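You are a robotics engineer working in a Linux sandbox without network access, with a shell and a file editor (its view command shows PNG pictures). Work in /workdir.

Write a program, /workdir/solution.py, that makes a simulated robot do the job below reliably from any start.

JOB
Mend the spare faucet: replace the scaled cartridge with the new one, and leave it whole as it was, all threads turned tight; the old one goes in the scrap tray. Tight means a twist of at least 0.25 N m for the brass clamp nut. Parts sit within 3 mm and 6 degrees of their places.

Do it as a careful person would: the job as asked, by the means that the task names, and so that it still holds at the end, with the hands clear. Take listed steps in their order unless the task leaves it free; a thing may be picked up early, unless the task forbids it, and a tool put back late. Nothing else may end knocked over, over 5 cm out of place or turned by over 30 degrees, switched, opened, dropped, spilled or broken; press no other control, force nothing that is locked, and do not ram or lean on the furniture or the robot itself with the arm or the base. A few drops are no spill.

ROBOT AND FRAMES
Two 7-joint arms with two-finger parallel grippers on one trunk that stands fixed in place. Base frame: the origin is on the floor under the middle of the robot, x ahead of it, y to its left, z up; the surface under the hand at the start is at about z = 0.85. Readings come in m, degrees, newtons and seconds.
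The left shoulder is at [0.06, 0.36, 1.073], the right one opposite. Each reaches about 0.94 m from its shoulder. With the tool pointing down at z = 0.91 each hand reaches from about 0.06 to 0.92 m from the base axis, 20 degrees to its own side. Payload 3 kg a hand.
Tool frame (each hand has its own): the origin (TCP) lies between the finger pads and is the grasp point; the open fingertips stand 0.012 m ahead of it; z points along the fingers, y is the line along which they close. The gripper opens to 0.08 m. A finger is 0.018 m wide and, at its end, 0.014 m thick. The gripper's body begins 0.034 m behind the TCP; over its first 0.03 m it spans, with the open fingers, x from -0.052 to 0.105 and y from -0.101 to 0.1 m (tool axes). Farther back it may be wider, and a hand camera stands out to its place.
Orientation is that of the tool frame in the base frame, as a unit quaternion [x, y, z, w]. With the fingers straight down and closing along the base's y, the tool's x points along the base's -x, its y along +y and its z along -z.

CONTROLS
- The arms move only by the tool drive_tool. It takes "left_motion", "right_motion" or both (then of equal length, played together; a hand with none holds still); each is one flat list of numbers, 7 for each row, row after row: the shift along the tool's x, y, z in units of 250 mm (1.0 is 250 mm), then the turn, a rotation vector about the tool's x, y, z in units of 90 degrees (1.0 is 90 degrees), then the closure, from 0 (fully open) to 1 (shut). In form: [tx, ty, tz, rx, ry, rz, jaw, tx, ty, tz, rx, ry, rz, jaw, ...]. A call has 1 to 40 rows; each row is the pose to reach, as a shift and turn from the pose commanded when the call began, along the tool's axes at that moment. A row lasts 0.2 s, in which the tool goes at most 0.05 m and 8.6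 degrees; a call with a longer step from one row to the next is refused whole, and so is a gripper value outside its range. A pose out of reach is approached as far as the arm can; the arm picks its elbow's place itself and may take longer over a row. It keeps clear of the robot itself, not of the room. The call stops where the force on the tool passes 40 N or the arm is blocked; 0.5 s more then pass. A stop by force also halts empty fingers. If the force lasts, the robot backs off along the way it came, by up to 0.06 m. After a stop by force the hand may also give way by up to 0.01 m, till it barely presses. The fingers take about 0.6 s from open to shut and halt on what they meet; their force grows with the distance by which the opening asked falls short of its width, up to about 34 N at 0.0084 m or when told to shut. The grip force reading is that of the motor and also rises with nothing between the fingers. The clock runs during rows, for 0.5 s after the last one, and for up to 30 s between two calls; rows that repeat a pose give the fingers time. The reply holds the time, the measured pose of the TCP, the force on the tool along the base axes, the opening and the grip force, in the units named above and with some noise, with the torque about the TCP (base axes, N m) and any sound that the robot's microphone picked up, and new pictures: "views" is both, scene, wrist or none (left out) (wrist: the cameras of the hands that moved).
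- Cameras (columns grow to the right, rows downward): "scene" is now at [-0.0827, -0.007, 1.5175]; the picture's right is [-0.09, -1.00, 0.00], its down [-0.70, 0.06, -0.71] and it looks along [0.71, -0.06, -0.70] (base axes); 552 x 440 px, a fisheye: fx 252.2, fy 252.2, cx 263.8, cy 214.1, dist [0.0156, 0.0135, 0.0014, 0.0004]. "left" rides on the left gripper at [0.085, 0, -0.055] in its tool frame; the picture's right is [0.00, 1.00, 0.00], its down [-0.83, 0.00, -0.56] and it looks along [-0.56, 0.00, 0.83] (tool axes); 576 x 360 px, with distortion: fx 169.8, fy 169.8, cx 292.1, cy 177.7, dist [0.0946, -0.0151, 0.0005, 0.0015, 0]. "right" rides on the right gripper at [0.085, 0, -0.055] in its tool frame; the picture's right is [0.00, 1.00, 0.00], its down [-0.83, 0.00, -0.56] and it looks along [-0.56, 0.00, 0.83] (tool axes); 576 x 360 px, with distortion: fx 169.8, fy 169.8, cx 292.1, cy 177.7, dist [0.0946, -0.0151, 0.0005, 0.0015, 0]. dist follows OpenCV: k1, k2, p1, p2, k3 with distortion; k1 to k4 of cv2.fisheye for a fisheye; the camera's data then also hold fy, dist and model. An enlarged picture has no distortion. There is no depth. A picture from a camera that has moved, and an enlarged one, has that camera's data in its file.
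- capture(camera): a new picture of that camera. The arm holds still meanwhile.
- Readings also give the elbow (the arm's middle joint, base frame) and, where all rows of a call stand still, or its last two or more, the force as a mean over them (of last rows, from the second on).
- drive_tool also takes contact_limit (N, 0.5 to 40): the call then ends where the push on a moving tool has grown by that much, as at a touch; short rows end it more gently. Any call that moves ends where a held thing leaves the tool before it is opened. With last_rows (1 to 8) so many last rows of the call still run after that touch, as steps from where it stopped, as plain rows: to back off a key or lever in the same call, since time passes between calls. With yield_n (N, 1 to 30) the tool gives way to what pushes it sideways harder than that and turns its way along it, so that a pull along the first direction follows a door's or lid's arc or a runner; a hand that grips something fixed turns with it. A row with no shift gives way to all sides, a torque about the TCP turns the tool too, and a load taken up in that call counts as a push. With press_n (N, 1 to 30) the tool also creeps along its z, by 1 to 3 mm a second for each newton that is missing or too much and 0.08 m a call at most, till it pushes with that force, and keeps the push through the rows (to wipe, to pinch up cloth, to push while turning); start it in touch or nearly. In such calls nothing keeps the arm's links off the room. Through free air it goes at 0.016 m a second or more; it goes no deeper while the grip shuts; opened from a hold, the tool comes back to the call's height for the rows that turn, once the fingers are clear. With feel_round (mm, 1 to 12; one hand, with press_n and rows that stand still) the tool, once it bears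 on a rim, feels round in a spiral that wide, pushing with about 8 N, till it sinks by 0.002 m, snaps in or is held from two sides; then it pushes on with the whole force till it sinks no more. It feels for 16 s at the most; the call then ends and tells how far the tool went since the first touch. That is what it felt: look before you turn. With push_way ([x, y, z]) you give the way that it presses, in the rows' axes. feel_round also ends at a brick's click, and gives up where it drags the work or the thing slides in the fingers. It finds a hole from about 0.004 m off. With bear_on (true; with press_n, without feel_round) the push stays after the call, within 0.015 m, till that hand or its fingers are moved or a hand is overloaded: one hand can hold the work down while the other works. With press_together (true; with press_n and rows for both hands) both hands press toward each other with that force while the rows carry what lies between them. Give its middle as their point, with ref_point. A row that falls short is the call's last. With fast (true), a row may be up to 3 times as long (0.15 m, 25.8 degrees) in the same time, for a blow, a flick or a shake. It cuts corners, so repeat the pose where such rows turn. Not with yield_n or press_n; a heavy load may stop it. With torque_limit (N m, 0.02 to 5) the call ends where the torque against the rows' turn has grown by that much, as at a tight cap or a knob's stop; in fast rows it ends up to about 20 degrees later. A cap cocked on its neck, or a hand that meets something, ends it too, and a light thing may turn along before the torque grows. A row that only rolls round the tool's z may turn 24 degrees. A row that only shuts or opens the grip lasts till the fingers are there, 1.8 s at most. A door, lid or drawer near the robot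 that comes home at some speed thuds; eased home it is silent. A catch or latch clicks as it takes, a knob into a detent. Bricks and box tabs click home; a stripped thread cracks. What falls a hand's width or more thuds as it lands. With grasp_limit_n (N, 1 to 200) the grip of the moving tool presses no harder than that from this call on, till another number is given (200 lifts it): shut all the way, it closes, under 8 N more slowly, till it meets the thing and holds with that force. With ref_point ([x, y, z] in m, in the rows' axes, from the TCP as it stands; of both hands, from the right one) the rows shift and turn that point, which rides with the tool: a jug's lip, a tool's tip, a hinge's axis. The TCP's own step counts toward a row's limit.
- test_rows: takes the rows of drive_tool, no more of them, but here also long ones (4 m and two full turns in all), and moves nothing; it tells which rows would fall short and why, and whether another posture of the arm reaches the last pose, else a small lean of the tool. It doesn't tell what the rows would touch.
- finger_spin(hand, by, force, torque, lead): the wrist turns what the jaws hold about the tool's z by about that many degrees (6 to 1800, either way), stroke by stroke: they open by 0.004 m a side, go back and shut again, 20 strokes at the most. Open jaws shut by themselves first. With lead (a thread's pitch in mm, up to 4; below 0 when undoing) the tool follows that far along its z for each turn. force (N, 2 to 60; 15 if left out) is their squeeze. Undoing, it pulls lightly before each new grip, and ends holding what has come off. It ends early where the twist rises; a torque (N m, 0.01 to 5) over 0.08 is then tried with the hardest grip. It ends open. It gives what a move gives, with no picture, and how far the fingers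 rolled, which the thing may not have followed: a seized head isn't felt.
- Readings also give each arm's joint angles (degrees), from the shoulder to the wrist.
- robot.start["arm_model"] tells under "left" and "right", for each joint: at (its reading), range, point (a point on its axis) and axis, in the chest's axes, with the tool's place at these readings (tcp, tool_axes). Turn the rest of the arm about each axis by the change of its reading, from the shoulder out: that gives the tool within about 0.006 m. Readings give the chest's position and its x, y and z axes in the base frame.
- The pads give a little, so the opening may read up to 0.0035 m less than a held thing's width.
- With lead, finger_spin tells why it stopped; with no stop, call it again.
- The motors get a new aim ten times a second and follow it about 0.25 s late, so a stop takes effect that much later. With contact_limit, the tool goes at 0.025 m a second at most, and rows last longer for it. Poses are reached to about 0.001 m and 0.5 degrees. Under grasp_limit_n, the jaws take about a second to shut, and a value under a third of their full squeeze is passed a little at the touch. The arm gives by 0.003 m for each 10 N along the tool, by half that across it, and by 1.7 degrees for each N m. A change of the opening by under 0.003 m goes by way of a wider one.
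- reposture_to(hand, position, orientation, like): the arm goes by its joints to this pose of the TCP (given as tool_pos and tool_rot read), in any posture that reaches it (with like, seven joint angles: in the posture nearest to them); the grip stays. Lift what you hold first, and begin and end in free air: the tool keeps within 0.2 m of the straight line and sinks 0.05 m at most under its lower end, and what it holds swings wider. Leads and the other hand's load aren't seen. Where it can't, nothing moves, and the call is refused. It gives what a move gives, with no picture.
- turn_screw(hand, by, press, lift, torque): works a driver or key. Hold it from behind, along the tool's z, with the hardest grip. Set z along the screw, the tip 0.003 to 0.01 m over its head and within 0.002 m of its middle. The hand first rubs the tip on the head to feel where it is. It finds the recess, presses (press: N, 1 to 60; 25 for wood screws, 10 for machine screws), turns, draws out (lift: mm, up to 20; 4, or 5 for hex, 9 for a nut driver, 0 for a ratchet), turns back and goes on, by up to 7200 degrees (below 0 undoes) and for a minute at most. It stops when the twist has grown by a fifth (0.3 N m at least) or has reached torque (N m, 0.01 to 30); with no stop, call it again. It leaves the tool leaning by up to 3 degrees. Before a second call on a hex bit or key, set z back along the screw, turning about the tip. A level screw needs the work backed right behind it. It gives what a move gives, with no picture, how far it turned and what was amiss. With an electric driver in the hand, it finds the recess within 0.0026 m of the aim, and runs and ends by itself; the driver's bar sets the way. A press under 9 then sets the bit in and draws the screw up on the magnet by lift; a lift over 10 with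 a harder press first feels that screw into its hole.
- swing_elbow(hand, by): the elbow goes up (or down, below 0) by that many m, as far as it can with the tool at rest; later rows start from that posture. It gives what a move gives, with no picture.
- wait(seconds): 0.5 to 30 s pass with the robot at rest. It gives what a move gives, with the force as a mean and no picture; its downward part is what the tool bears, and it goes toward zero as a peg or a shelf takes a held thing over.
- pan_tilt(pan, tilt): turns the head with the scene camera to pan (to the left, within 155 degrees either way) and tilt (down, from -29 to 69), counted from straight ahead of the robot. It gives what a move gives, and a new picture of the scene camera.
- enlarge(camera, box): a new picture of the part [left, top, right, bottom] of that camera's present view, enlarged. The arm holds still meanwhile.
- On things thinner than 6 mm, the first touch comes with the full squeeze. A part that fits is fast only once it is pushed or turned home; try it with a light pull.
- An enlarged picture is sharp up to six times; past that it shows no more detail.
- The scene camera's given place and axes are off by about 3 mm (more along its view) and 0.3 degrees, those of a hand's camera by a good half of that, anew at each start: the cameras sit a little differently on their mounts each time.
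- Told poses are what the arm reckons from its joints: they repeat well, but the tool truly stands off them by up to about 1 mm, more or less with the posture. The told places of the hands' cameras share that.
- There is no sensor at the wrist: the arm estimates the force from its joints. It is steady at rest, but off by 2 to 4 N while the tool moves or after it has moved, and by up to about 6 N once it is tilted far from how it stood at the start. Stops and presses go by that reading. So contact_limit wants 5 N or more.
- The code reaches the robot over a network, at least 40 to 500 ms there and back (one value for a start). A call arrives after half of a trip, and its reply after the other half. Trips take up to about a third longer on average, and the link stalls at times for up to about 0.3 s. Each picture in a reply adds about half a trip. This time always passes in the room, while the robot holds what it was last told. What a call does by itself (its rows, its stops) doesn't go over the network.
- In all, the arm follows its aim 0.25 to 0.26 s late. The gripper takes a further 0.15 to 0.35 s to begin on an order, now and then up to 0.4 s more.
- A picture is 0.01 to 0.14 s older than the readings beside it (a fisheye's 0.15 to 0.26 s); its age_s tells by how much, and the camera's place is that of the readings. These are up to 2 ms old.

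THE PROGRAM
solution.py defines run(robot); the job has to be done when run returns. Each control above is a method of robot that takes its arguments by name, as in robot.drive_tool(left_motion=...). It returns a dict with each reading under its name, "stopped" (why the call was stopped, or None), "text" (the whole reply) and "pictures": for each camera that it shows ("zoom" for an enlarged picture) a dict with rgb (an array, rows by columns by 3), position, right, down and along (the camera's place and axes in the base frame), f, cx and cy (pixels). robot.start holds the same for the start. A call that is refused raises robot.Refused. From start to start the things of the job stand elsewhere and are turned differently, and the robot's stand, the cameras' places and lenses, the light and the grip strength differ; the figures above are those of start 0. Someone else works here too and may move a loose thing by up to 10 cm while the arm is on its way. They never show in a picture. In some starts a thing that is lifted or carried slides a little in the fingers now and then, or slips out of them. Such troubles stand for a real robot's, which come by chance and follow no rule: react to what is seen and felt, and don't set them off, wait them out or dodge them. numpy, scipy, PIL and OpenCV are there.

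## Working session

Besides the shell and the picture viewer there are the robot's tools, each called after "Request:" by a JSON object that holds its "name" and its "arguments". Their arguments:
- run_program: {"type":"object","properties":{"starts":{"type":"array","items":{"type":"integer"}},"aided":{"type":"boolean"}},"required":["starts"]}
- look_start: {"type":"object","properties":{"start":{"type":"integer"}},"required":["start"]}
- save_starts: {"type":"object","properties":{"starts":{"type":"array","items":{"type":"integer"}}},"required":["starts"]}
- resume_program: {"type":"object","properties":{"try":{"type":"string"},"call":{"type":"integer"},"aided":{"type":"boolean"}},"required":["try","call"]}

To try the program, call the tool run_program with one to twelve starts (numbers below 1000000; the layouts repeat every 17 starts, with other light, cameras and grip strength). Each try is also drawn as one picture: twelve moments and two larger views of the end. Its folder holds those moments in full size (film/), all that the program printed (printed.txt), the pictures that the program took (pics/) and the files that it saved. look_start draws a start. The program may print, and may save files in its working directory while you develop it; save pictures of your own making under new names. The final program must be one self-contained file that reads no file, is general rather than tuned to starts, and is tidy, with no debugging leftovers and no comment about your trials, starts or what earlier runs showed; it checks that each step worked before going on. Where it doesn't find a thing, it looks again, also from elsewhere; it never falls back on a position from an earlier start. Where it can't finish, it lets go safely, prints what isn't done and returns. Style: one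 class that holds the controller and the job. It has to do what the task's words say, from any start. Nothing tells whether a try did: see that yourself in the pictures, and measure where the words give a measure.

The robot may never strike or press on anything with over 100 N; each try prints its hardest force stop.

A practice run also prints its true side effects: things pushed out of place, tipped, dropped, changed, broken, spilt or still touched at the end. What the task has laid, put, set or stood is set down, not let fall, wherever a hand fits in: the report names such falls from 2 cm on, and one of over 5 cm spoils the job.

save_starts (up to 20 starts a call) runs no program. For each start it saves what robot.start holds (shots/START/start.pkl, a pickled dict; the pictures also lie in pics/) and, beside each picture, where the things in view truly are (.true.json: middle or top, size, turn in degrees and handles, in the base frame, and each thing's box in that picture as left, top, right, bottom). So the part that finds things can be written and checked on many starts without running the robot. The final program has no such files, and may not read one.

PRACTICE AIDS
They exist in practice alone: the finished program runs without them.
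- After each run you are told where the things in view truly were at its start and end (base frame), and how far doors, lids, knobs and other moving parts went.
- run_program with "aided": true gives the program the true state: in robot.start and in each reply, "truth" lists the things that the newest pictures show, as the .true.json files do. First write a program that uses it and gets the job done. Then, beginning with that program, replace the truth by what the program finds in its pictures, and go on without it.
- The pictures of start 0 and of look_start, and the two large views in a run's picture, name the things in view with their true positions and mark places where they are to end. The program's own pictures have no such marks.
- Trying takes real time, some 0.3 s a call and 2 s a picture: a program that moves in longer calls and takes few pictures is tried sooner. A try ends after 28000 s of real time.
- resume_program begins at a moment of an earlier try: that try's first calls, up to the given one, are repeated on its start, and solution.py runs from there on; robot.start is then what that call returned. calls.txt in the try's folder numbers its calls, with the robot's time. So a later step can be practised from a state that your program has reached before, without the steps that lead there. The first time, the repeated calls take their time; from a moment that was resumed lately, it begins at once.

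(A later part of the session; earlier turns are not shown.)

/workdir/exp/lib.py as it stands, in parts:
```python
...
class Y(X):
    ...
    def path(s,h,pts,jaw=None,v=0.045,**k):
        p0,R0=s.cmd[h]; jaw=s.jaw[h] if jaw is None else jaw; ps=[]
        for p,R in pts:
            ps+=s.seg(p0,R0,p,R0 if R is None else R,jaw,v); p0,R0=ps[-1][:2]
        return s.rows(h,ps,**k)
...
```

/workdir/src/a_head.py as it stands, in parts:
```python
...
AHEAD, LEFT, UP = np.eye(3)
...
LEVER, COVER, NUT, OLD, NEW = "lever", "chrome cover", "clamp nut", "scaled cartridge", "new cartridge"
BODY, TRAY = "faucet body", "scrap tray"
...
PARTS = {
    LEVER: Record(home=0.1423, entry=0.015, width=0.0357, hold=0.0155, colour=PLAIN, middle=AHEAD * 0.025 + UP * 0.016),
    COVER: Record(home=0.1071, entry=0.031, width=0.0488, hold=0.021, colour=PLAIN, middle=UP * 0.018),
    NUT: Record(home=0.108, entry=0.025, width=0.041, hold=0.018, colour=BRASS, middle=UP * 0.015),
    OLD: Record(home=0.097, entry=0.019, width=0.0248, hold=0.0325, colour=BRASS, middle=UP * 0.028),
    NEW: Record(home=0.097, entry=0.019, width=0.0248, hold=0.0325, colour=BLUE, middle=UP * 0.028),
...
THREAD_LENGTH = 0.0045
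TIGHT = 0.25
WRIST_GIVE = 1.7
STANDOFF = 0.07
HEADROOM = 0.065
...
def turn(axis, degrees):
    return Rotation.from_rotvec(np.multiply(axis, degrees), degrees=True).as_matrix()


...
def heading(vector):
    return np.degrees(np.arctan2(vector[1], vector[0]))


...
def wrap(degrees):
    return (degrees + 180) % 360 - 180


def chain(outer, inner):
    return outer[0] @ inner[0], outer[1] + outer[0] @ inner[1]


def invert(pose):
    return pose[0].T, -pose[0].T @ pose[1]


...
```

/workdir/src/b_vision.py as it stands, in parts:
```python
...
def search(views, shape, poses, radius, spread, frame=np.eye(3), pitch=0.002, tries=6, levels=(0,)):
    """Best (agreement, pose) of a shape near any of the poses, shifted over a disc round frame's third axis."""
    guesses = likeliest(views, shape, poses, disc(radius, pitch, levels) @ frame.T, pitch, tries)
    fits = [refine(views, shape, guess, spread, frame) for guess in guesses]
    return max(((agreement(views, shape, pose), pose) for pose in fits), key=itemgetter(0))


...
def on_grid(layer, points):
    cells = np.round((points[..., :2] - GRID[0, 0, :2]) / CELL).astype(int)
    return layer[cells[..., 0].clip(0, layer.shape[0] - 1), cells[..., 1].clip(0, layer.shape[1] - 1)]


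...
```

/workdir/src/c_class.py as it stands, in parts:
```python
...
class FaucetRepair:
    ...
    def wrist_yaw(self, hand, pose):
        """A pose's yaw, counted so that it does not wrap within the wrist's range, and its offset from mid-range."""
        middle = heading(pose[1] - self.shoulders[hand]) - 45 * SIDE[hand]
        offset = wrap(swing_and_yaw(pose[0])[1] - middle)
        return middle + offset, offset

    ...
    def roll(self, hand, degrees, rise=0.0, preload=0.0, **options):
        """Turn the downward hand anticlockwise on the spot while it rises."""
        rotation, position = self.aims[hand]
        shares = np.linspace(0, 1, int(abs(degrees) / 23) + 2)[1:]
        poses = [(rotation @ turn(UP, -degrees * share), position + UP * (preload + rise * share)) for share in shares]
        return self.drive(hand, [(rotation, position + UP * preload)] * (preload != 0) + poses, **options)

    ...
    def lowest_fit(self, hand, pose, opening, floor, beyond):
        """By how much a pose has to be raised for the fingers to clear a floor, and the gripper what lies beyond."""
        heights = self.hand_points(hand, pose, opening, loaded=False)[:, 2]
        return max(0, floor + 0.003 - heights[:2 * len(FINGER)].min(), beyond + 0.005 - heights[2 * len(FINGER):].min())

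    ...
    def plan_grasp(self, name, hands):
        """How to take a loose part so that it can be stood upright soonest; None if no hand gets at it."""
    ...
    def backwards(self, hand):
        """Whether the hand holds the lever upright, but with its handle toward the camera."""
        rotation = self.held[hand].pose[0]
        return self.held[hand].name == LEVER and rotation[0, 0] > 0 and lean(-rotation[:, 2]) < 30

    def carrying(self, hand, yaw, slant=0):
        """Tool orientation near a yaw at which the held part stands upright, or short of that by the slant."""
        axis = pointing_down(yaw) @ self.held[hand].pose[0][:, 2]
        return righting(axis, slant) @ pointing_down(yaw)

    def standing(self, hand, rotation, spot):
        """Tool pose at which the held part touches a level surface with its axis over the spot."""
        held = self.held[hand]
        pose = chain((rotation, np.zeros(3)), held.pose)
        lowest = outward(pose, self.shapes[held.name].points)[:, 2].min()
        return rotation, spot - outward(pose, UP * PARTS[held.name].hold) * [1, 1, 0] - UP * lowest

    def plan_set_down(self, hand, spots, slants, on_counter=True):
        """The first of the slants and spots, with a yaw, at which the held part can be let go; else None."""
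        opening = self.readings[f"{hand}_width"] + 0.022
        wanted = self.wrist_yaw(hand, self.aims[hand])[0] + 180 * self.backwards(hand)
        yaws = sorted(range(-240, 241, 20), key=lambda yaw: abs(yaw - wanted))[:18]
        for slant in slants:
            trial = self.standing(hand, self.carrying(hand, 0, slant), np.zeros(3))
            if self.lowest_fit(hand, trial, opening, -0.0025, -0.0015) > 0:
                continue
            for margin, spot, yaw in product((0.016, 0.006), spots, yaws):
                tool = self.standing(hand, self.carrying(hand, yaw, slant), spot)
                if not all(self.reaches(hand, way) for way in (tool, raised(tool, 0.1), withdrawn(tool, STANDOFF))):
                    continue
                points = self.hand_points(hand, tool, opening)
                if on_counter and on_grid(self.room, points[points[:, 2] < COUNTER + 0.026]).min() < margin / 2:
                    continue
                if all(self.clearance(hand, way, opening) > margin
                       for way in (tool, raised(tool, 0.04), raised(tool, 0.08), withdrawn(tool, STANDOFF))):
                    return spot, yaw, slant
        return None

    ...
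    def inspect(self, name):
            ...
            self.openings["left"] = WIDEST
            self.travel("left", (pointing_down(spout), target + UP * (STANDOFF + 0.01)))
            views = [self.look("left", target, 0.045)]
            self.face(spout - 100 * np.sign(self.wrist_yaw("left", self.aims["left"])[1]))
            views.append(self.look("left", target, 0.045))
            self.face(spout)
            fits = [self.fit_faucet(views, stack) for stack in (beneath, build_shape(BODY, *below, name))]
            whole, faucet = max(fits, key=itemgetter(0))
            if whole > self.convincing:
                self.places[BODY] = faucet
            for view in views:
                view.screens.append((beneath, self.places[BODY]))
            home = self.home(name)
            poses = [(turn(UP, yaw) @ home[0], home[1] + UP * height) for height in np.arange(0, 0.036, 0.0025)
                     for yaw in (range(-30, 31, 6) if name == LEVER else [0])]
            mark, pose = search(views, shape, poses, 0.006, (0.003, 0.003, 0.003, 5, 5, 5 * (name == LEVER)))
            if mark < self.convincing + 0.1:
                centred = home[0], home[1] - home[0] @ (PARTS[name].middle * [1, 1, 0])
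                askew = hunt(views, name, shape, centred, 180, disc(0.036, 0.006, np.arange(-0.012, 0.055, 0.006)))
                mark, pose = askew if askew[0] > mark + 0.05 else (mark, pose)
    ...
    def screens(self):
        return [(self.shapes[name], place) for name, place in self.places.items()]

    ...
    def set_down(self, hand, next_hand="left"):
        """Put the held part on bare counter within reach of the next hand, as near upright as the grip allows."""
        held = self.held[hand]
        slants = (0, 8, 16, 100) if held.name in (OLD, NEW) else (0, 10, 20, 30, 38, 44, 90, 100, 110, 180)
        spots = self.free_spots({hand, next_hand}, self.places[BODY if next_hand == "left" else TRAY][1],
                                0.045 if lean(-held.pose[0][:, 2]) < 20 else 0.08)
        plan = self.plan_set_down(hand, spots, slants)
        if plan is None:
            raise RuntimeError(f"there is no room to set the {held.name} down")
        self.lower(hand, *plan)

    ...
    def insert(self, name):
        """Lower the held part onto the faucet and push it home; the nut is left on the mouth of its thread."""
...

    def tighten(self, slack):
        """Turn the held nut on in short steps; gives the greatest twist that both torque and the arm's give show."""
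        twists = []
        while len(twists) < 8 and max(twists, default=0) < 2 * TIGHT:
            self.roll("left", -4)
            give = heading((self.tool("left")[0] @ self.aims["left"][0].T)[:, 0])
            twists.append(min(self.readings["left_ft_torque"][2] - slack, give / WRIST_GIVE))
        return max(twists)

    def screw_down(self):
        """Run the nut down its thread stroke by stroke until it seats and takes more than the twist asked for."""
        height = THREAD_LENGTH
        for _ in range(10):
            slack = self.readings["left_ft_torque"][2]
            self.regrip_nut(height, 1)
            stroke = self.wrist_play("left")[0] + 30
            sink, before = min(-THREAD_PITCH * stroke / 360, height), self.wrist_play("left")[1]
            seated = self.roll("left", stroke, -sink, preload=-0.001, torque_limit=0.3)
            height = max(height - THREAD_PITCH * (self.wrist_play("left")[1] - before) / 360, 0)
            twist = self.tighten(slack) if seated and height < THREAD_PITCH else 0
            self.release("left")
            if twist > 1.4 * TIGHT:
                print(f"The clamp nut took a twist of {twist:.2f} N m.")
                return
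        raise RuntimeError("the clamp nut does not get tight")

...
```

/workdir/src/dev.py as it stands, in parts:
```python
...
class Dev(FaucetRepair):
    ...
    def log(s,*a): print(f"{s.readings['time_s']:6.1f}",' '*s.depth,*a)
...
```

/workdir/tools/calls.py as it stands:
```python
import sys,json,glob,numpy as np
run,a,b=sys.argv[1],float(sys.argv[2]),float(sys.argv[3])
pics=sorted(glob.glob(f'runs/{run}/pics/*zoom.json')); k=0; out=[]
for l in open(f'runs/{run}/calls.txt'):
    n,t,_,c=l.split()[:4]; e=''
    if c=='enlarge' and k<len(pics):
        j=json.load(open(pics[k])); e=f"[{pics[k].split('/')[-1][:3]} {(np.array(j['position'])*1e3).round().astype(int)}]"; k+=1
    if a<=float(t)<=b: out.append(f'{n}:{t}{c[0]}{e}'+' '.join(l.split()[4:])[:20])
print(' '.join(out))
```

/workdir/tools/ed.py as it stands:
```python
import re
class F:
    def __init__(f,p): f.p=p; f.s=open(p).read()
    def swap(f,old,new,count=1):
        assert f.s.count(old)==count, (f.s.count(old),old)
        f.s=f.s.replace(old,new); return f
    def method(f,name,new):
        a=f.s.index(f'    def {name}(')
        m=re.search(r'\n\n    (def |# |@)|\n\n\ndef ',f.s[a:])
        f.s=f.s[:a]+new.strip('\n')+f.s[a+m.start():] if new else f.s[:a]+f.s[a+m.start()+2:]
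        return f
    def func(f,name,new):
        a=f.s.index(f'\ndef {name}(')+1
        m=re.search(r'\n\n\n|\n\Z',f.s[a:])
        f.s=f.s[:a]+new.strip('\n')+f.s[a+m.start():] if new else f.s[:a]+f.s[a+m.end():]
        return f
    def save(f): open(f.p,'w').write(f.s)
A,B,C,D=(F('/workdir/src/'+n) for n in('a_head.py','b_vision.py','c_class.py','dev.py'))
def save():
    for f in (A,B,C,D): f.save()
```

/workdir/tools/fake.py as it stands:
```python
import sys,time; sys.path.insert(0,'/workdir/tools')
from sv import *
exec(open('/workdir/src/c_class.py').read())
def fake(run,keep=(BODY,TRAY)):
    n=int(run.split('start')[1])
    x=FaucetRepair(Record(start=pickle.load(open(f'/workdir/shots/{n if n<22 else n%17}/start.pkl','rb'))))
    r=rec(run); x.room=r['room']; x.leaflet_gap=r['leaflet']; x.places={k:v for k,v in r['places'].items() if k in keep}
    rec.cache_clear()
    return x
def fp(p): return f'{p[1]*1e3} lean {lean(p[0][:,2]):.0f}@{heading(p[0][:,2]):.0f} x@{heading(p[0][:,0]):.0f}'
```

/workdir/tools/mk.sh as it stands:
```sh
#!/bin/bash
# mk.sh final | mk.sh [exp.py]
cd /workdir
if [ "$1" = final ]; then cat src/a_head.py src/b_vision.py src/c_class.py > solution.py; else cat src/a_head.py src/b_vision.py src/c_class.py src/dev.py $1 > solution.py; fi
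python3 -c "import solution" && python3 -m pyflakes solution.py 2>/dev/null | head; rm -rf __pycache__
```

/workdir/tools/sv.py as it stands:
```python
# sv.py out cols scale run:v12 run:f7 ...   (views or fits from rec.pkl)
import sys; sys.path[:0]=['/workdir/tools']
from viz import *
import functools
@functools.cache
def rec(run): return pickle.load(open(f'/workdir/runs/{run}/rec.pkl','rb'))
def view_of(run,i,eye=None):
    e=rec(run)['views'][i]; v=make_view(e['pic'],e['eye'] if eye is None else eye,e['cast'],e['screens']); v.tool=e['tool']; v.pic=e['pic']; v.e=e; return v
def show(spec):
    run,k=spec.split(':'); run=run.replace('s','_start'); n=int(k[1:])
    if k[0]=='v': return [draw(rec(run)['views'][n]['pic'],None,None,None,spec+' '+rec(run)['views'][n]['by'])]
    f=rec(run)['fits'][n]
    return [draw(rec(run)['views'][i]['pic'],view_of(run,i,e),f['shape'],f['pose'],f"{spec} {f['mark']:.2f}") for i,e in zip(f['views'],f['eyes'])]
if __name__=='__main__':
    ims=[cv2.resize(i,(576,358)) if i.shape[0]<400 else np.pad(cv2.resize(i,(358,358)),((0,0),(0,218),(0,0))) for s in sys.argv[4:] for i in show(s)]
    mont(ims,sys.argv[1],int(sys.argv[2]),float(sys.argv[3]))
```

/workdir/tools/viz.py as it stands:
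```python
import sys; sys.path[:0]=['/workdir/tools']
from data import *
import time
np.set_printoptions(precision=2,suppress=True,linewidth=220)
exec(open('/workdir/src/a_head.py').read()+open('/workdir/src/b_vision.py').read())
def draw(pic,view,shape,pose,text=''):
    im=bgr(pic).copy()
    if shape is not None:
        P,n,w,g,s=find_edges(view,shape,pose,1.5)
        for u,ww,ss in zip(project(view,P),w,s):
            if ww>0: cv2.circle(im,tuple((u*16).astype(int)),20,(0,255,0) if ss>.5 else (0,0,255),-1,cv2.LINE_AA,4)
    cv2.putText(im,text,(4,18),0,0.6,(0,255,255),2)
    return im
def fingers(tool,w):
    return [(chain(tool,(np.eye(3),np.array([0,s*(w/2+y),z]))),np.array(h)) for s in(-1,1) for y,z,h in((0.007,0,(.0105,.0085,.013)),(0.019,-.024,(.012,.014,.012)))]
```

```bash
cd /workdir
python3 - <<'E'
import re,glob,numpy as np
allf=[]
for f in sorted(glob.glob('runs/02[1-6]_*/log.txt'))+sorted(glob.glob('runs/017_*/log.txt')):
    free=[];tight=[];on=False;cur=None;g=0;first=None
    for l in open(f):
        if '> screw_down' in l: on=True
        if '< screw_down' in l: on=False
        m=re.search(r'Tz (\S+) w (\S+) (\S+)',l)
        if on and m:
            if float(m[2])>.05: free.append(float(m[1]))
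            elif cur is not None: cur.append(float(m[1])); g=max(g,float(m[3]))
            if 'torque_limit' in l and 'stopped' in l: cur=[]
            if float(m[2])>.05: cur=None
        if on and '< tighten' in l and first is None: first=(cur,l.split()[3])
    if free: allf+=free; print(f[5:-8],f'free {np.mean(free):.2f} sd {np.std(free):.2f} max {max(free)} grip {g}',*(first or []))
print(np.mean(allf),np.std(allf),np.percentile(allf,[0,1,99,100]))
E
```

```text
021_start101 free -0.00 sd 0.12 max 0.24 grip 34.3 [0.7] 0.76
021_start105 free 0.08 sd 0.05 max 0.19 grip 34.9 [0.62, 0.76] 0.63
021_start108 free 0.04 sd 0.05 max 0.12 grip 27.1 [0.56] 0.55
021_start112 free -0.10 sd 0.10 max 0.17 grip 33.3 [0.48] 0.53
021_start113 free 0.09 sd 0.05 max 0.18 grip 31.5 [0.8] 0.75
021_start114 free 0.03 sd 0.09 max 0.18 grip 43.8 [0.86] 0.82
021_start115 free 0.07 sd 0.08 max 0.2 grip 28.9 [0.33, 0.39, 0.7] 0.66
021_start116 free -0.03 sd 0.10 max 0.31 grip 33.1 [0.01, 0.17, 0.42, 0.64] 0.67
024_start19 free 0.02 sd 0.07 max 0.15 grip 27.4 [0.5, 0.73, 0.63, 0.67, 0.52, 0.59, 0.35, 0.26] 0.08337
024_start22 free -0.02 sd 0.07 max 0.11 grip 38.3 [0.58, 0.87, 0.52, 0.43, 0.04, 0.29, 0.72, 0.89] 0.1174
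024_start24 free 0.07 sd 0.07 max 0.17 grip 30.6 [0.27, 0.45, 0.39, 0.87] 0.74
024_start25 free 0.07 sd 0.04 max 0.18 grip 41.0 [0.38, 0.49, 0.41, 1.0, 0.81, 0.7, 0.71, 0.51] 0.35
024_start26 free 0.13 sd 0.07 max 0.22 grip 31.0 [0.59, 0.94] 0.75
024_start29 free -0.02 sd 0.09 max 0.17 grip 38.1 [0.19, 0.32] 0.5
024_start30 free -0.02 sd 0.06 max 0.1 grip 41.8 [0.27, 0.29, 0.33, 0.38, 0.39, -0.07, 0.58] 0.53
026_start201 free -0.03 sd 0.05 max 0.1 grip 38.3 [0.58, 0.93, 0.89, 0.7, 0.66, 0.18, 0.2, 0.15] 0.1129
026_start204 free -0.04 sd 0.06 max 0.07 grip 41.5 [0.48] 0.53
026_start205 free 0.08 sd 0.09 max 0.25 grip 40.5 [1.13, 1.01, 1.19, 0.92, 0.78, 0.66, 0.5, 0.42] 0.2771
026_start206 free 0.07 sd 0.05 max 0.15 grip 27.1 [0.54] 0.53
026_start208 free 0.00 sd 0.06 max 0.12 grip 35.9 [0.57] 0.52
026_start209 free 0.11 sd 0.11 max 0.31 grip 27.4 [0.64, 0.93, 0.6, 0.64, 0.43, 0.35, 0.41, 0.27] 0.02301
026_start211 free -0.12 sd 0.09 max 0.04 grip 27.0 [0.36, 0.47] 0.58
017_start0 free 0.11 sd 0.10 max 0.34 grip 34.4 [0.48, 0.45, 0.52, 0.1, 0.86] 0.6274
017_start1 free -0.08 sd 0.07 max 0.04 grip 28.3 [0.48] 0.62
017_start10 free -0.10 sd 0.11 max 0.08 grip 35.1 [0.48] 0.74
017_start12 free 0.09 sd 0.06 max 0.23 grip 32.7 [0.2, 0.3, 0.4, 0.77] 0.66
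017_start15 free 0.00 sd 0.07 max 0.11 grip 42.4 [0.53, 0.31, 0.85] 0.87
017_start2 free 0.15 sd 0.07 max 0.26 grip 36.5 [0.38, 0.25, 0.16, 0.05, 0.18, 0.16, 0.14, 0.12] 0.02523
017_start5 free -0.04 sd 0.07 max 0.1 grip 28.8 [0.66] 0.5837
017_start6 free 0.04 sd 0.11 max 0.22 grip 28.3 [0.65] 0.52
017_start7 free 0.04 sd 0.07 max 0.18 grip 33.3 [0.21, 0.39, 0.35, 0.67] 0.5714
017_start8 free -0.01 sd 0.09 max 0.17 grip 35.2 [-0.11, 0.05, 0.37, 0.37, 0.76] 0.7
017_start9 free 0.18 sd 0.09 max 0.33 grip 31.7 [0.76] 0.72
0.02890772128060264 0.10692030647456707 [-0.31  -0.237  0.274  0.34 ]
```

```bash
cd /workdir/tools; cat > t_yaw.py <<'E'
import sys,re,glob,time; sys.path.insert(0,'/workdir/tools')
from sv import *
from multiprocessing import Pool
cv2.setNumThreads(1)
def one(run):
    r=rec(run); out=[]; seen=set()
    for k,f in enumerate(r['fits']):
        v0=r['views'][f['views'][0]]
        if v0['by']!='inspect' or tuple(f['views']) in seen: continue
        seen.add(tuple(f['views']))
        t=r['views'][f['views'][1]]['truth'].get('faucet body')
        g=max(f,r['fits'][k+1],key=lambda f:f['mark']); p=g['pose']
        vs=[view_of(run,i) for i in f['views']]
        for v in vs: v.screens=v.screens[:1]
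        turns=[(turn(UP,y+7)@p[0],p[1]) for y in range(-30,31,2)]
        m,q=search(vs,f['shape'],turns,0,(0,0,0,0,0,3))
        out.append((round(wrap(heading(p[0][:,0])-t['yaw']),1),round(wrap(heading(q[0][:,0])-t['yaw']),1)))
    rec.cache_clear()
    return out
runs=[f.split('/')[-2] for f in sorted(glob.glob('/workdir/runs/02[16]_*/rec.pkl'))+sorted(glob.glob('/workdir/runs/017_*/rec.pkl'))]
with Pool(2) as P: rs=P.map(one,runs,1)
for run,o in zip(runs,rs):
    o=np.array(o); print(run,'old',o[:,0].min(),o[:,0].max(),'new',*o[:10,1])
E
time python3 t_yaw.py
```

```text
021_start101 old -0.1 0.2 new 0.2 0.2 0.2 0.2 0.2 -0.1 -0.1 -0.1
021_start105 old 0.1 0.5 new 0.4 0.4 0.5 0.1 0.4 0.1 0.3 0.4
021_start108 old -0.4 -0.2 new -0.3 -0.4 -0.3 -0.3 -0.2 -0.2 -0.2 -0.3
021_start112 old -0.1 0.2 new 0.1 0.1 0.2 0.1 0.2 -0.0 -0.1 -0.0
021_start113 old -0.8 0.1 new -0.0 -0.5 -0.8 -0.8 -0.2 -0.1 0.1 0.0
021_start114 old -0.8 0.0 new -0.8 -0.8 -0.8 -0.7 -0.6 -0.2 0.0 -0.0
021_start115 old -0.0 0.4 new -0.0 0.0 -0.0 -0.0 -0.0 0.2 0.1 0.3
021_start116 old -0.5 0.1 new -0.5 -0.5 -0.4 -0.4 -0.3 -0.5 -0.4 -0.5
026_start201 old -0.9 0.5 new -0.8 -0.8 -0.9 -0.8 -0.8 -0.3 -0.2 -0.3
026_start204 old -0.8 -0.2 new -0.5 -0.7 -0.6 -0.7 -0.8 -0.7 -0.7 -0.7
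026_start205 old 0.2 11.8 new 0.2 0.3 0.3 0.3 0.2 0.7 0.6 0.5 0.5 0.6
026_start206 old -0.7 0.6 new 0.2 0.0 0.1 0.2 -0.1 0.6 -0.8 -0.6 -0.5
026_start208 old -0.6 0.6 new 0.8 0.1 0.2 0.0 -0.4 0.0 0.0 0.8
026_start209 old -0.4 -0.1 new -0.4 -0.4 -0.3 -0.2 -0.1 -0.1 -0.3 -0.3
026_start211 old -0.7 0.2 new 0.2 -0.6 -0.6 -0.7 -0.6 -0.4 -0.6 0.2
017_start0 old -0.7 0.3 new 1.1 -0.6 -0.7 -0.5 -0.3 -0.2 -0.4 0.2
017_start1 old -0.4 0.4 new -0.3 -0.1 -0.1 -0.2 -0.4 -0.2 -0.1 0.2 0.2
017_start10 old -0.3 1.0 new 0.3 0.2 0.2 -0.5 -0.4 0.7 0.8 0.8
017_start11 old -1.0 -0.3 new -0.8 -0.9 -0.8 -0.6
017_start12 old -0.6 -0.2 new -0.3 -0.4 -0.4 -0.5 -0.6 -0.5 -0.5 -0.4
017_start15 old -1.0 -0.7 new -0.8 -1.0 -0.8 -0.8 -0.7 -0.7 -0.9 -1.0 -0.2
017_start2 old -0.3 0.2 new -0.3 -0.3 -0.3 -0.2 -0.3 -0.3 -0.3 -0.3
017_start5 old -0.2 0.0 new -0.1 -0.2 -0.0 -0.1 -0.1 0.0 -0.1 -0.1
017_start6 old -0.9 -0.4 new 0.6 -1.0 -0.6 -0.7 -0.5 -0.8 -0.4 -0.4
017_start7 old -0.4 0.3 new 0.3 0.3 0.2 0.2 -0.1 -0.0 -0.4 -0.3
017_start8 old -0.2 0.5 new -0.4 0.4 0.3 0.4 0.5 -0.2 0.0 -0.9
017_start9 old -0.7 -0.5 new -0.8 -0.6 -0.7 -0.6 -0.7 -0.5 -0.6 -0.5
real	0m53.018s
user	1m42.343s
sys	0m1.679s
```

```bash
cd /workdir; python3 - <<'E'
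import sys; sys.path.insert(0,'tools')
from ed import *
A.swap("WRIST_GIVE = 1.7\n","")
C.method('tighten','''    def tighten(self, slack):
        """Turn the held nut on in short steps; gives the greatest twist read, less what the free hand reads."""
        twists = []
        while len(twists) < 8 and max(twists, default=0) < TIGHT + 1.5 * TWIST_MARGIN:
            self.roll("left", -4)
            twists.append(self.readings["left_ft_torque"][2] - slack)
        return max(twists)
''')
A.swap("TIGHT = 0.25\n","TIGHT = 0.25\nTWIST_MARGIN = 0.2\n")
C.swap('''        height = THREAD_LENGTH
        for _ in range(10):
            slack = self.readings["left_ft_torque"][2]
''','''        height, slacks = THREAD_LENGTH, []
        for _ in range(10):
            slacks.append(self.readings["left_ft_torque"][2])
''')
C.swap("self.tighten(slack) if","self.tighten(np.mean(slacks)) if")
C.swap("if twist > 1.4 * TIGHT:","if twist > TIGHT + TWIST_MARGIN:")
C.swap('''            if whole > self.convincing:
                self.places[BODY] = faucet
''','''            if whole > self.convincing:
                turned = [(turn(UP, yaw) @ faucet[0], faucet[1]) for yaw in range(-30, 31, 2)]
                self.places[BODY] = search(views, beneath, turned, 0, (0, 0, 0, 0, 0, 3))[1]
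''')
save()
E
cd tools; cat > t_relay.py <<'E'
from fake import *
import glob
from multiprocessing import Pool
cv2.setNumThreads(1)
RUNS=['026_start205','026_start211','026_start209','024_start29','024_start26','021_start113','026_start201','024_start25']
def lying(x,name,rng):
    sh=x.shapes[name]
    for _ in range(999):
        R=turn(UP,rng.uniform(0,360))@turn(AHEAD,rng.choice([-90,90]))
        c=x.places[BODY][1]+[rng.uniform(-.25,0),rng.uniform(-.25,.12),0]
        p=c-R@PARTS[name].middle*[1,1,0]-UP*(sh.points@R.T)[:,2].min()
        if on_grid(x.room,c)>.03: return R,p
def one(a):
    run,name=a; x=fake(run); rng=np.random.default_rng(1); out=[]
    for trial in range(6):
        x.places[name]=lying(x,name,rng); tr=''
        for n in range(7):
            plan=x.plan_grasp(name,['left','right'])
            if not plan: tr+='N'; break
            h=plan.hand; pose=x.places.pop(name); x.aims[h]=plan.tool; x.openings[h]=0; x.readings[f'{h}_width']=plan.width or plan.opening-.02
            x.held={h:Record(name=name,width=plan.width,pose=chain(invert(plan.tool),pose))}
            res=[]; x.lower=lambda *a:res.append(a)
            try: x.set_down(h)
            except RuntimeError: tr+='R'; x.held={}; break
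            _,spot,yaw,slant=res[0]
            q=chain(x.standing(h,x.carrying(h,yaw,slant),spot),x.held[h].pose); x.held={}
            tr+=h[0]
            if slant<50: tr+=str(slant); break
            k=0 if name==LEVER else 2
            R=turn(UP,heading(q[0][:,k])-heading(pose[0][:,k]))@pose[0]
            x.places[name]=R,np.r_[q[1][:2],pose[1][2]]
        else: tr+='!'
        out.append(tr)
    return out
if __name__=='__main__':
    names=[{'l':LEVER,'n':NEW,'u':NUT,'c':COVER}[c] for c in sys.argv[1]]
    jobs=list(product(RUNS,names))
    with Pool(2) as P: rs=P.map(one,jobs,1)
    for n in names: print(n,' | '.join(' '.join(r) for j,r in zip(jobs,rs) if j[1]==n))
E
time python3 t_relay.py lnuc
```

```text
lever ll38 l44 ll44 l38 l44 l38 | R ll38 l38 l38 rl44 l44 | l44 R ll38 l38 l38 l44 | lR l38 l44 l38 lR R | l44 l44 lllllll! lllllll! l44 l44 | l44 l38 lllllll! l38 l38 l38 | l44 l38 lllllll! l38 l38 l38 | l44 R lllllll! ll44 ll44 R
new cartridge l8 l8 l8 lllllll! l8 l8 | l16 l0 l16 l0 ll8 l0 | l8 l16 l16 l8 l8 l16 | ll8 ll0 ll16 l0 l0 l16 | l8 l8 l0 l0 l0 l0 | l8 ll16 l0 ll8 l8 l0 | l8 ll8 l0 l16 l8 l0 | l8 l8 ll8 ll8 l0 ll8
clamp nut l20 l20 l20 l44 l10 l20 | l30 l10 l20 l10 ll10 l10 | l20 l30 l20 l20 l10 l20 | l38 l38 l38 l10 l10 l30 | l20 l20 l10 l10 l10 l10 | l20 l38 l10 l30 l10 l10 | l10 l38 l10 l30 l20 l10 | l20 l20 ll20 ll20 l10 l30
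chrome cover l10 l20 l10 l30 l10 l20 | l0 l10 l20 l0 ll10 l10 | l10 l20 l10 l20 l10 l20 | l38 l30 l20 l0 l10 l20 | l10 l20 l10 l0 l10 l10 | l20 l30 l10 l20 l10 l0 | l10 l20 l10 l20 l10 l0 | l20 l20 l30 l44 l0 l20
real	0m32.021s
user	0m55.854s
sys	0m1.148s
```

```bash
cd /workdir; python3 - <<'E'
import sys; sys.path.insert(0,'tools')
from ed import *
C.swap('''        wanted = self.wrist_yaw(hand, self.aims[hand])[0] + 180 * self.backwards(hand)
        yaws = sorted(range(-240, 241, 20), key=lambda yaw: abs(yaw - wanted))[:18]
        for slant in slants:
''','''        for slant in slants:
            # A part that stays lying, or is held the wrong way round, is turned so that the next grasp is a better one.
            wanted = self.wrist_yaw(hand, self.aims[hand])[0] + max(180 * self.backwards(hand), 100 * (slant > 45))
            yaws = sorted(range(-400, 401, 20), key=lambda yaw: abs(yaw - wanted))[:18]
''')
save()
E
cd tools; sed -i "s/except RuntimeError: tr+='R';/except RuntimeError: print(run,round(plan.cost),h,fp(plan.tool),plan.width,fp(pose),[round(x.lowest_fit(h,x.standing(h,x.carrying(h,0,s),np.zeros(3)),plan.opening,-.0025,-.0015)*1e3,1) for s in (30,38,44,90,100,110,180)],x.room.max()); tr+='R';/" t_relay.py;  time python3 t_relay.py ln
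```

```text
lever ll44 l44 ll38 l38 l44 l38 | R ll44 l38 l38 rl44 l44 | l44 R ll44 l38 l38 l44 | lll38 l38 l44 l38 lR R | l44 l44 lll44 ll44 l44 l44 | l44 l38 ll44 l38 l38 l38 | l44 l38 ll44 l38 l38 l38 | l44 R ll44 llll44 lllll44 R
new cartridge l8 l8 l8 ll16 l8 l8 | l16 l0 l16 l0 llll8 l0 | l8 l16 l16 l8 l8 l16 | lll8 ll8 ll0 l0 l0 l16 | l8 l8 l0 l0 l0 l0 | l8 ll8 l0 ll8 l8 l0 | l8 ll8 l0 l16 l8 l0 | l8 l8 ll8 ll0 l0 ll0
real	0m17.818s
user	0m30.931s
sys	0m0.732s
```

```bash
cd /workdir/tools; sed -i "s/x.room.max()); tr/x.room.max(),flush=True); tr/" t_relay.py;  python3 t_relay.py l | sed 's/np.float64//g; s/\(\.[0-9]\)[0-9]\{4,\}/\1/g'
```

```text
026_start211 186 left [381.04 277.72 867.86] lean 170@175 x@175 0.0088 [445.75 257.07 867.86] lean 90@94 x@-176 [(46.5), (34.9), (27.1), (2.0), (1.2), (1.2), (1.2)] 0.0
026_start209 224 left [644.35  11.75 867.86] lean 175@-21 x@159 0.0088 [577.05  20.99 867.86] lean 90@60 x@-30 [(42.6), (30.5), (22.2), (0.5), (0.1), (0.1), (0.1)] 0.0
024_start29 193 left [373.38 295.09 867.86] lean 165@-149 x@-149 0.0088 [437.96 316.13 867.86] lean 90@130 x@-140 [(50.3), (39.3), (32.0), (1.3), (0.1), (0.1), (0.1)] 0.0
024_start29 195 left [497.95  40.46 867.86] lean 165@84 x@84 0.0088 [475.67 -23.7  867.86] lean 90@3 x@93 [(50.3), (39.3), (32.0), (1.3), (0.1), (0.1), (0.1)] 0.0
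024_start25 197 left [485.22 -48.28 867.86] lean 165@-21 x@-21 0.0088 [417.92 -39.04 867.86] lean 90@60 x@-30 [(50.3), (39.3), (32.0), (1.3), (0.1), (0.1), (0.1)] 0.0
024_start25 229 left [518.01 -91.48 867.86] lean 170@79 x@79 0.0088 [ 490.86 -153.75  867.86] lean 90@-2 x@88 [(46.5), (34.9), (27.1), (1.9), (1.2), (1.2), (1.2)] 0.0
lever ll44 l44 ll38 l38 l44 l38 | R ll44 l38 l38 rl44 l44 | l44 R ll44 l38 l38 l44 | lll38 l38 l44 l38 lR R | l44 l44 lll44 ll44 l44 l44 | l44 l38 ll44 l38 l38 l38 | l44 l38 ll44 l38 l38 l38 | l44 R ll44 llll44 lllll44 R
```

```bash
cd /workdir; python3 - <<'E'
import sys; sys.path.insert(0,'tools')
from ed import *
C.swap("            if self.lowest_fit(hand, trial,","            if slant < 180 and self.lowest_fit(hand, trial,")
C.swap("(0, 8, 16, 100) if","(0, 8, 16, 100, 180) if")
save()
E
cd tools; sed -i 's/range(6):/range(14):/; s/default_rng(1)/default_rng(2)/' t_relay.py; time python3 t_relay.py ln; cd ..; grep -n "fell short" runs/02[1-6]_*/log.txt | cut -c1-200 | head; python3 tools/calls.py 025_start204 50 200
```

```text
lever ll38 l38 l44 ll38 l44 l44 l44 l44 l38 ll38 l44 lll44 lll38 l44 | ll44 l44 l44 l38 l44 l44 l44 l44 l44 l38 lll44 l44 l38 l38 | ll44 l44 l44 ll44 l44 l44 ll44 l44 ll44 ll44 l44 l44 ll44 l44 | ll44 l38 ll38 l44 l44 lll44 ll38 l38 ll38 lll38 l38 ll44 l38 l44 | l38 l44 ll44 l44 lll44 l38 l44 l44 lll44 l38 ll44 llll44 l44 l38 | ll44 l44 l44 l38 ll44 l38 l44 l44 ll44 l38 ll44 l38 l44 l44 | ll44 l44 llll44 l44 ll44 l44 l44 ll44 l38 lll44 ll44 l44 l44 l44 | lll44 l44 l44 lllll44 lllll44 l44 l38 ll44 ll44 l44 ll44 lll44 l44 l44
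new cartridge l0 r0 l16 l0 l0 l8 l8 l16 l8 l8 l8 ll8 ll0 l0 | l8 ll8 l8 lll8 l8 l16 l8 l16 l0 lll8 l16 l16 l0 ll0 | l0 l8 ll0 r8 l0 l8 l16 l8 l0 l8 l0 l8 ll16 l8 | l8 lll0 ll0 ll0 l16 lll0 lll0 lll0 l0 l16 l0 ll0 lll0 lll8 | l8 l8 l0 l8 ll16 l16 l0 ll8 l8 l8 l0 ll8 l0 ll8 | l0 l8 l16 l16 ll0 l0 l8 l16 l16 l8 l8 l0 l0 l8 | l0 l8 l16 l8 ll8 l0 l16 l0 l0 l16 l8 l8 ll0 l8 | l8 l16 l0 ll0 l8 l0 l8 l0 l8 l8 l8 l8 l8 ll0
31:50.0d 32:50.1e[039 [ 634 -263 1105]] 33:53.7d 34:57.3d 35:58.5p 36:58.7e[044 [ -83    9 1517]] 37:58.9e[045 [ 482   80 1275]] 38:62.0d 39:62.1e[047 [ 370   64 1019]] 40:65.5d 41:65.6e[050 [ 469  162 1019]] 42:72.7d 43:72.8e[053 [339  22 955]] 44:74.2d 45:76.9d 46:78.6d 47:80.7d 48:80.8e[059 [363  30 919]] 49:86.3d 50:86.4e[062 [ 521  -45 1049]] 51:89.2d 52:92.1d 53:93.4d 54:94.8d 55:100.2d 56:102.4r 57:106.1d 58:107.2p 59:107.4e[074 [ -83    9 1517]] 60:107.7e[075 [ 480   80 1274]] 61:110.8d 62:111.0e[077 [ 423  -35 1019]] 63:114.3d 64:114.4e[080 [ 523   62 1019]] 65:119.9d 66:120.1e[082 [ 709  173 1143]] 67:121.8d 68:121.9e[085 [ 619   78 1142]] 69:123.6d 70:125.7d 71:126.5d 72:127.4d 73:130.2d 74:131.9d 75:133.6d 76:134.8d 77:135.0e[095 [ 711  174 1102]] 78:137.8d 79:137.9e[098 [545 112 986]] 80:140.9d 81:143.6d 82:144.8d 83:146.2d 84:146.4e[104 [546 113 991]] 85:149.2d 86:149.4e[106 [ 710  174 1112]] 87:151.1d 88:151.2e[108 [ 621   79 1112]] 89:152.9d 90:154.6d 91:157.3d 92:159.0d 93:160.6d 94:162.5d 95:162.6e[116 [ 711  174 1107]] 96:165.7d 97:165.8e[119 [623 -21 991]] 98:168.8d 99:171.6d 100:172.8d 101:174.2d 102:174.3e[124 [623 -21 995]] 103:178.0d 104:178.2e[127 [ 710  174 1110]] 105:179.9d 106:180.0e[129 [ 621   79 1110]] 107:181.7d 108:183.4d 109:186.3d 110:188.1d 111:188.9d 112:190.7d 113:194.1d 114:195.3d 115:198.5d 116:199.3d
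real	0m43.047s
user	1m16.891s
sys	0m0.577s
```

```bash
cd /workdir; python3 tools/calls.py 025_start204 200 570 | sed 's/\[\([0-9]*\) \[ */[\1 /g; s/\]\]/]/g; s/  */ /g'
```

```text
117:201.1d 118:204.5d 119:205.7d 120:209.0d 121:209.8d 122:211.5d 123:214.9d 124:215.9d 125:219.1d 126:220.0d 127:221.2d 128:224.6d 129:226.7d 130:228.3d 131:228.4e[158 683 7 1104] 132:231.5d 133:231.7e[160 520 161 989] 134:234.7d 135:237.2d 136:238.2d 137:239.6d 138:239.8e[166 520 161 993] 139:244.2d 140:247.8d 141:248.0e[170 637 -264 1104] 142:251.6d 143:256.6d 144:256.7e[173 710 174 1114] 145:258.4d 146:258.6e[176 622 79 1115] 147:260.3d 148:262.1d 149:264.7d 150:266.1d 151:267.8d 152:269.8d 153:270.0e[183 711 174 1120] 154:273.2d 155:276.3d 156:276.4e[187 636 295 1004] 157:279.6d 158:282.3d 159:283.5d 160:284.9d 161:285.1e[192 635 293 1007] 162:289.1d 163:292.6d 164:292.7e[196 638 -264 1104] 165:298.1d 166:298.2e[198 622 102 991] 167:299.6d 168:300.4d 169:301.3d 170:303.9d 171:305.7d 172:307.8d 173:307.9e[206 635 117 951] 174:312.8d 175:312.9e[208 844 -304 985] 176:315.9d 177:318.4d 178:319.7d 179:321.1d 180:321.2e[213 853 -314 990] 181:326.7d 182:326.9e[216 636 -264 1105] 183:330.8d 184:335.6d 185:335.8e[219 589 12 1007] 186:337.2d 187:338.1d 188:338.9d 189:341.5d 190:342.9d 191:345.2d 192:345.3e[227 585 20 966] 193:348.4d 194:348.5e[229 711 177 1100] 195:348.8e[230 711 177 1100] 196:350.2d 197:354.1d 198:355.4d 199:356.2d 200:357.2d 201:358.7d 202:363.4d 203:365.4r 204:369.8d 205:369.9e[241 711 174 1114] 206:371.8d 207:371.9e[243 622 80 1115] 208:373.8d 209:377.7d 210:377.8e[246 514 326 992] 211:379.3d 212:380.1d 213:380.9d 214:383.6d 215:385.3d 216:387.4d 217:387.6e[254 504 322 953] 218:390.8d 219:391.0e[256 712 173 1105] 220:391.3e[257 712 173 1104] 221:392.7d 222:393.5d 223:394.4d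 224:398.2d 225:399.2d 226:401.5d 227:402.3d 228:404.1d 229:407.1d 230:408.3d 231:411.2d 232:412.0d 233:413.7d 234:416.8d 235:418.2d 236:421.1d 237:421.9d 238:423.6d 239:426.7d 240:427.9d 241:430.7d 242:431.6d 243:433.3d 244:436.3d 245:437.6d 246:440.5d 247:441.3d 248:443.1d 249:445.2d 250:446.0d 251:446.9d 252:447.8d 253:448.6d 254:449.5d 255:450.3d 256:451.1d 257:452.0d 258:453.2d 259:455.2d 260:456.1d 261:458.0d 262:459.2d 263:460.0d 264:460.8d 265:461.7d 266:462.5d 267:463.4d 268:464.2d 269:465.0d 270:465.9d 271:467.1d 272:468.1d 273:469.0d 274:470.7d 275:471.8d 276:472.8d 277:473.7d 278:475.8d 279:477.2d 280:482.1d 281:483.9r 282:488.3d 283:488.4e[324 711 174 1110] 284:490.1d 285:490.2e[326 621 79 1111] 286:492.0d 287:495.8d 288:495.9e[329 608 -21 997] 289:497.3d 290:498.2d 291:499.0d 292:501.6d 293:503.4d 294:505.5d 295:505.7e[337 600 -21 955] 296:508.7d 297:508.8e[339 716 175 1111] 298:509.2e[340 716 174 1111] 299:510.6d 300:511.4d 301:512.2d 302:517.5d 303:518.7d 304:519.5d 305:521.0d 306:522.4d 307:524.1d 308:524.2e[350 715 175 1113] 309:525.9d 310:526.1e[353 621 85 1113] 311:527.8d 312:531.5d 313:531.6e[356 547 112 990] 314:533.0d 315:535.7d 316:537.4d 317:539.6d 318:539.7e[361 547 113 950] 319:542.5d 320:542.7e[363 716 174 1128] 321:543.0e[364 716 174 1128] 322:544.4d 323:547.9d 324:549.1d 325:549.9d 326:551.2d 327:552.6d 328:554.3d 329:554.5e[373 716 175 1143] 330:556.2d 331:556.3e[375 620 85 1142] 332:558.0d 333:563.2d
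```

```bash
cd /workdir; tools/mk.sh exp/drop.py; cp -r src /tmp/src_027
```

```text
(no output)
```

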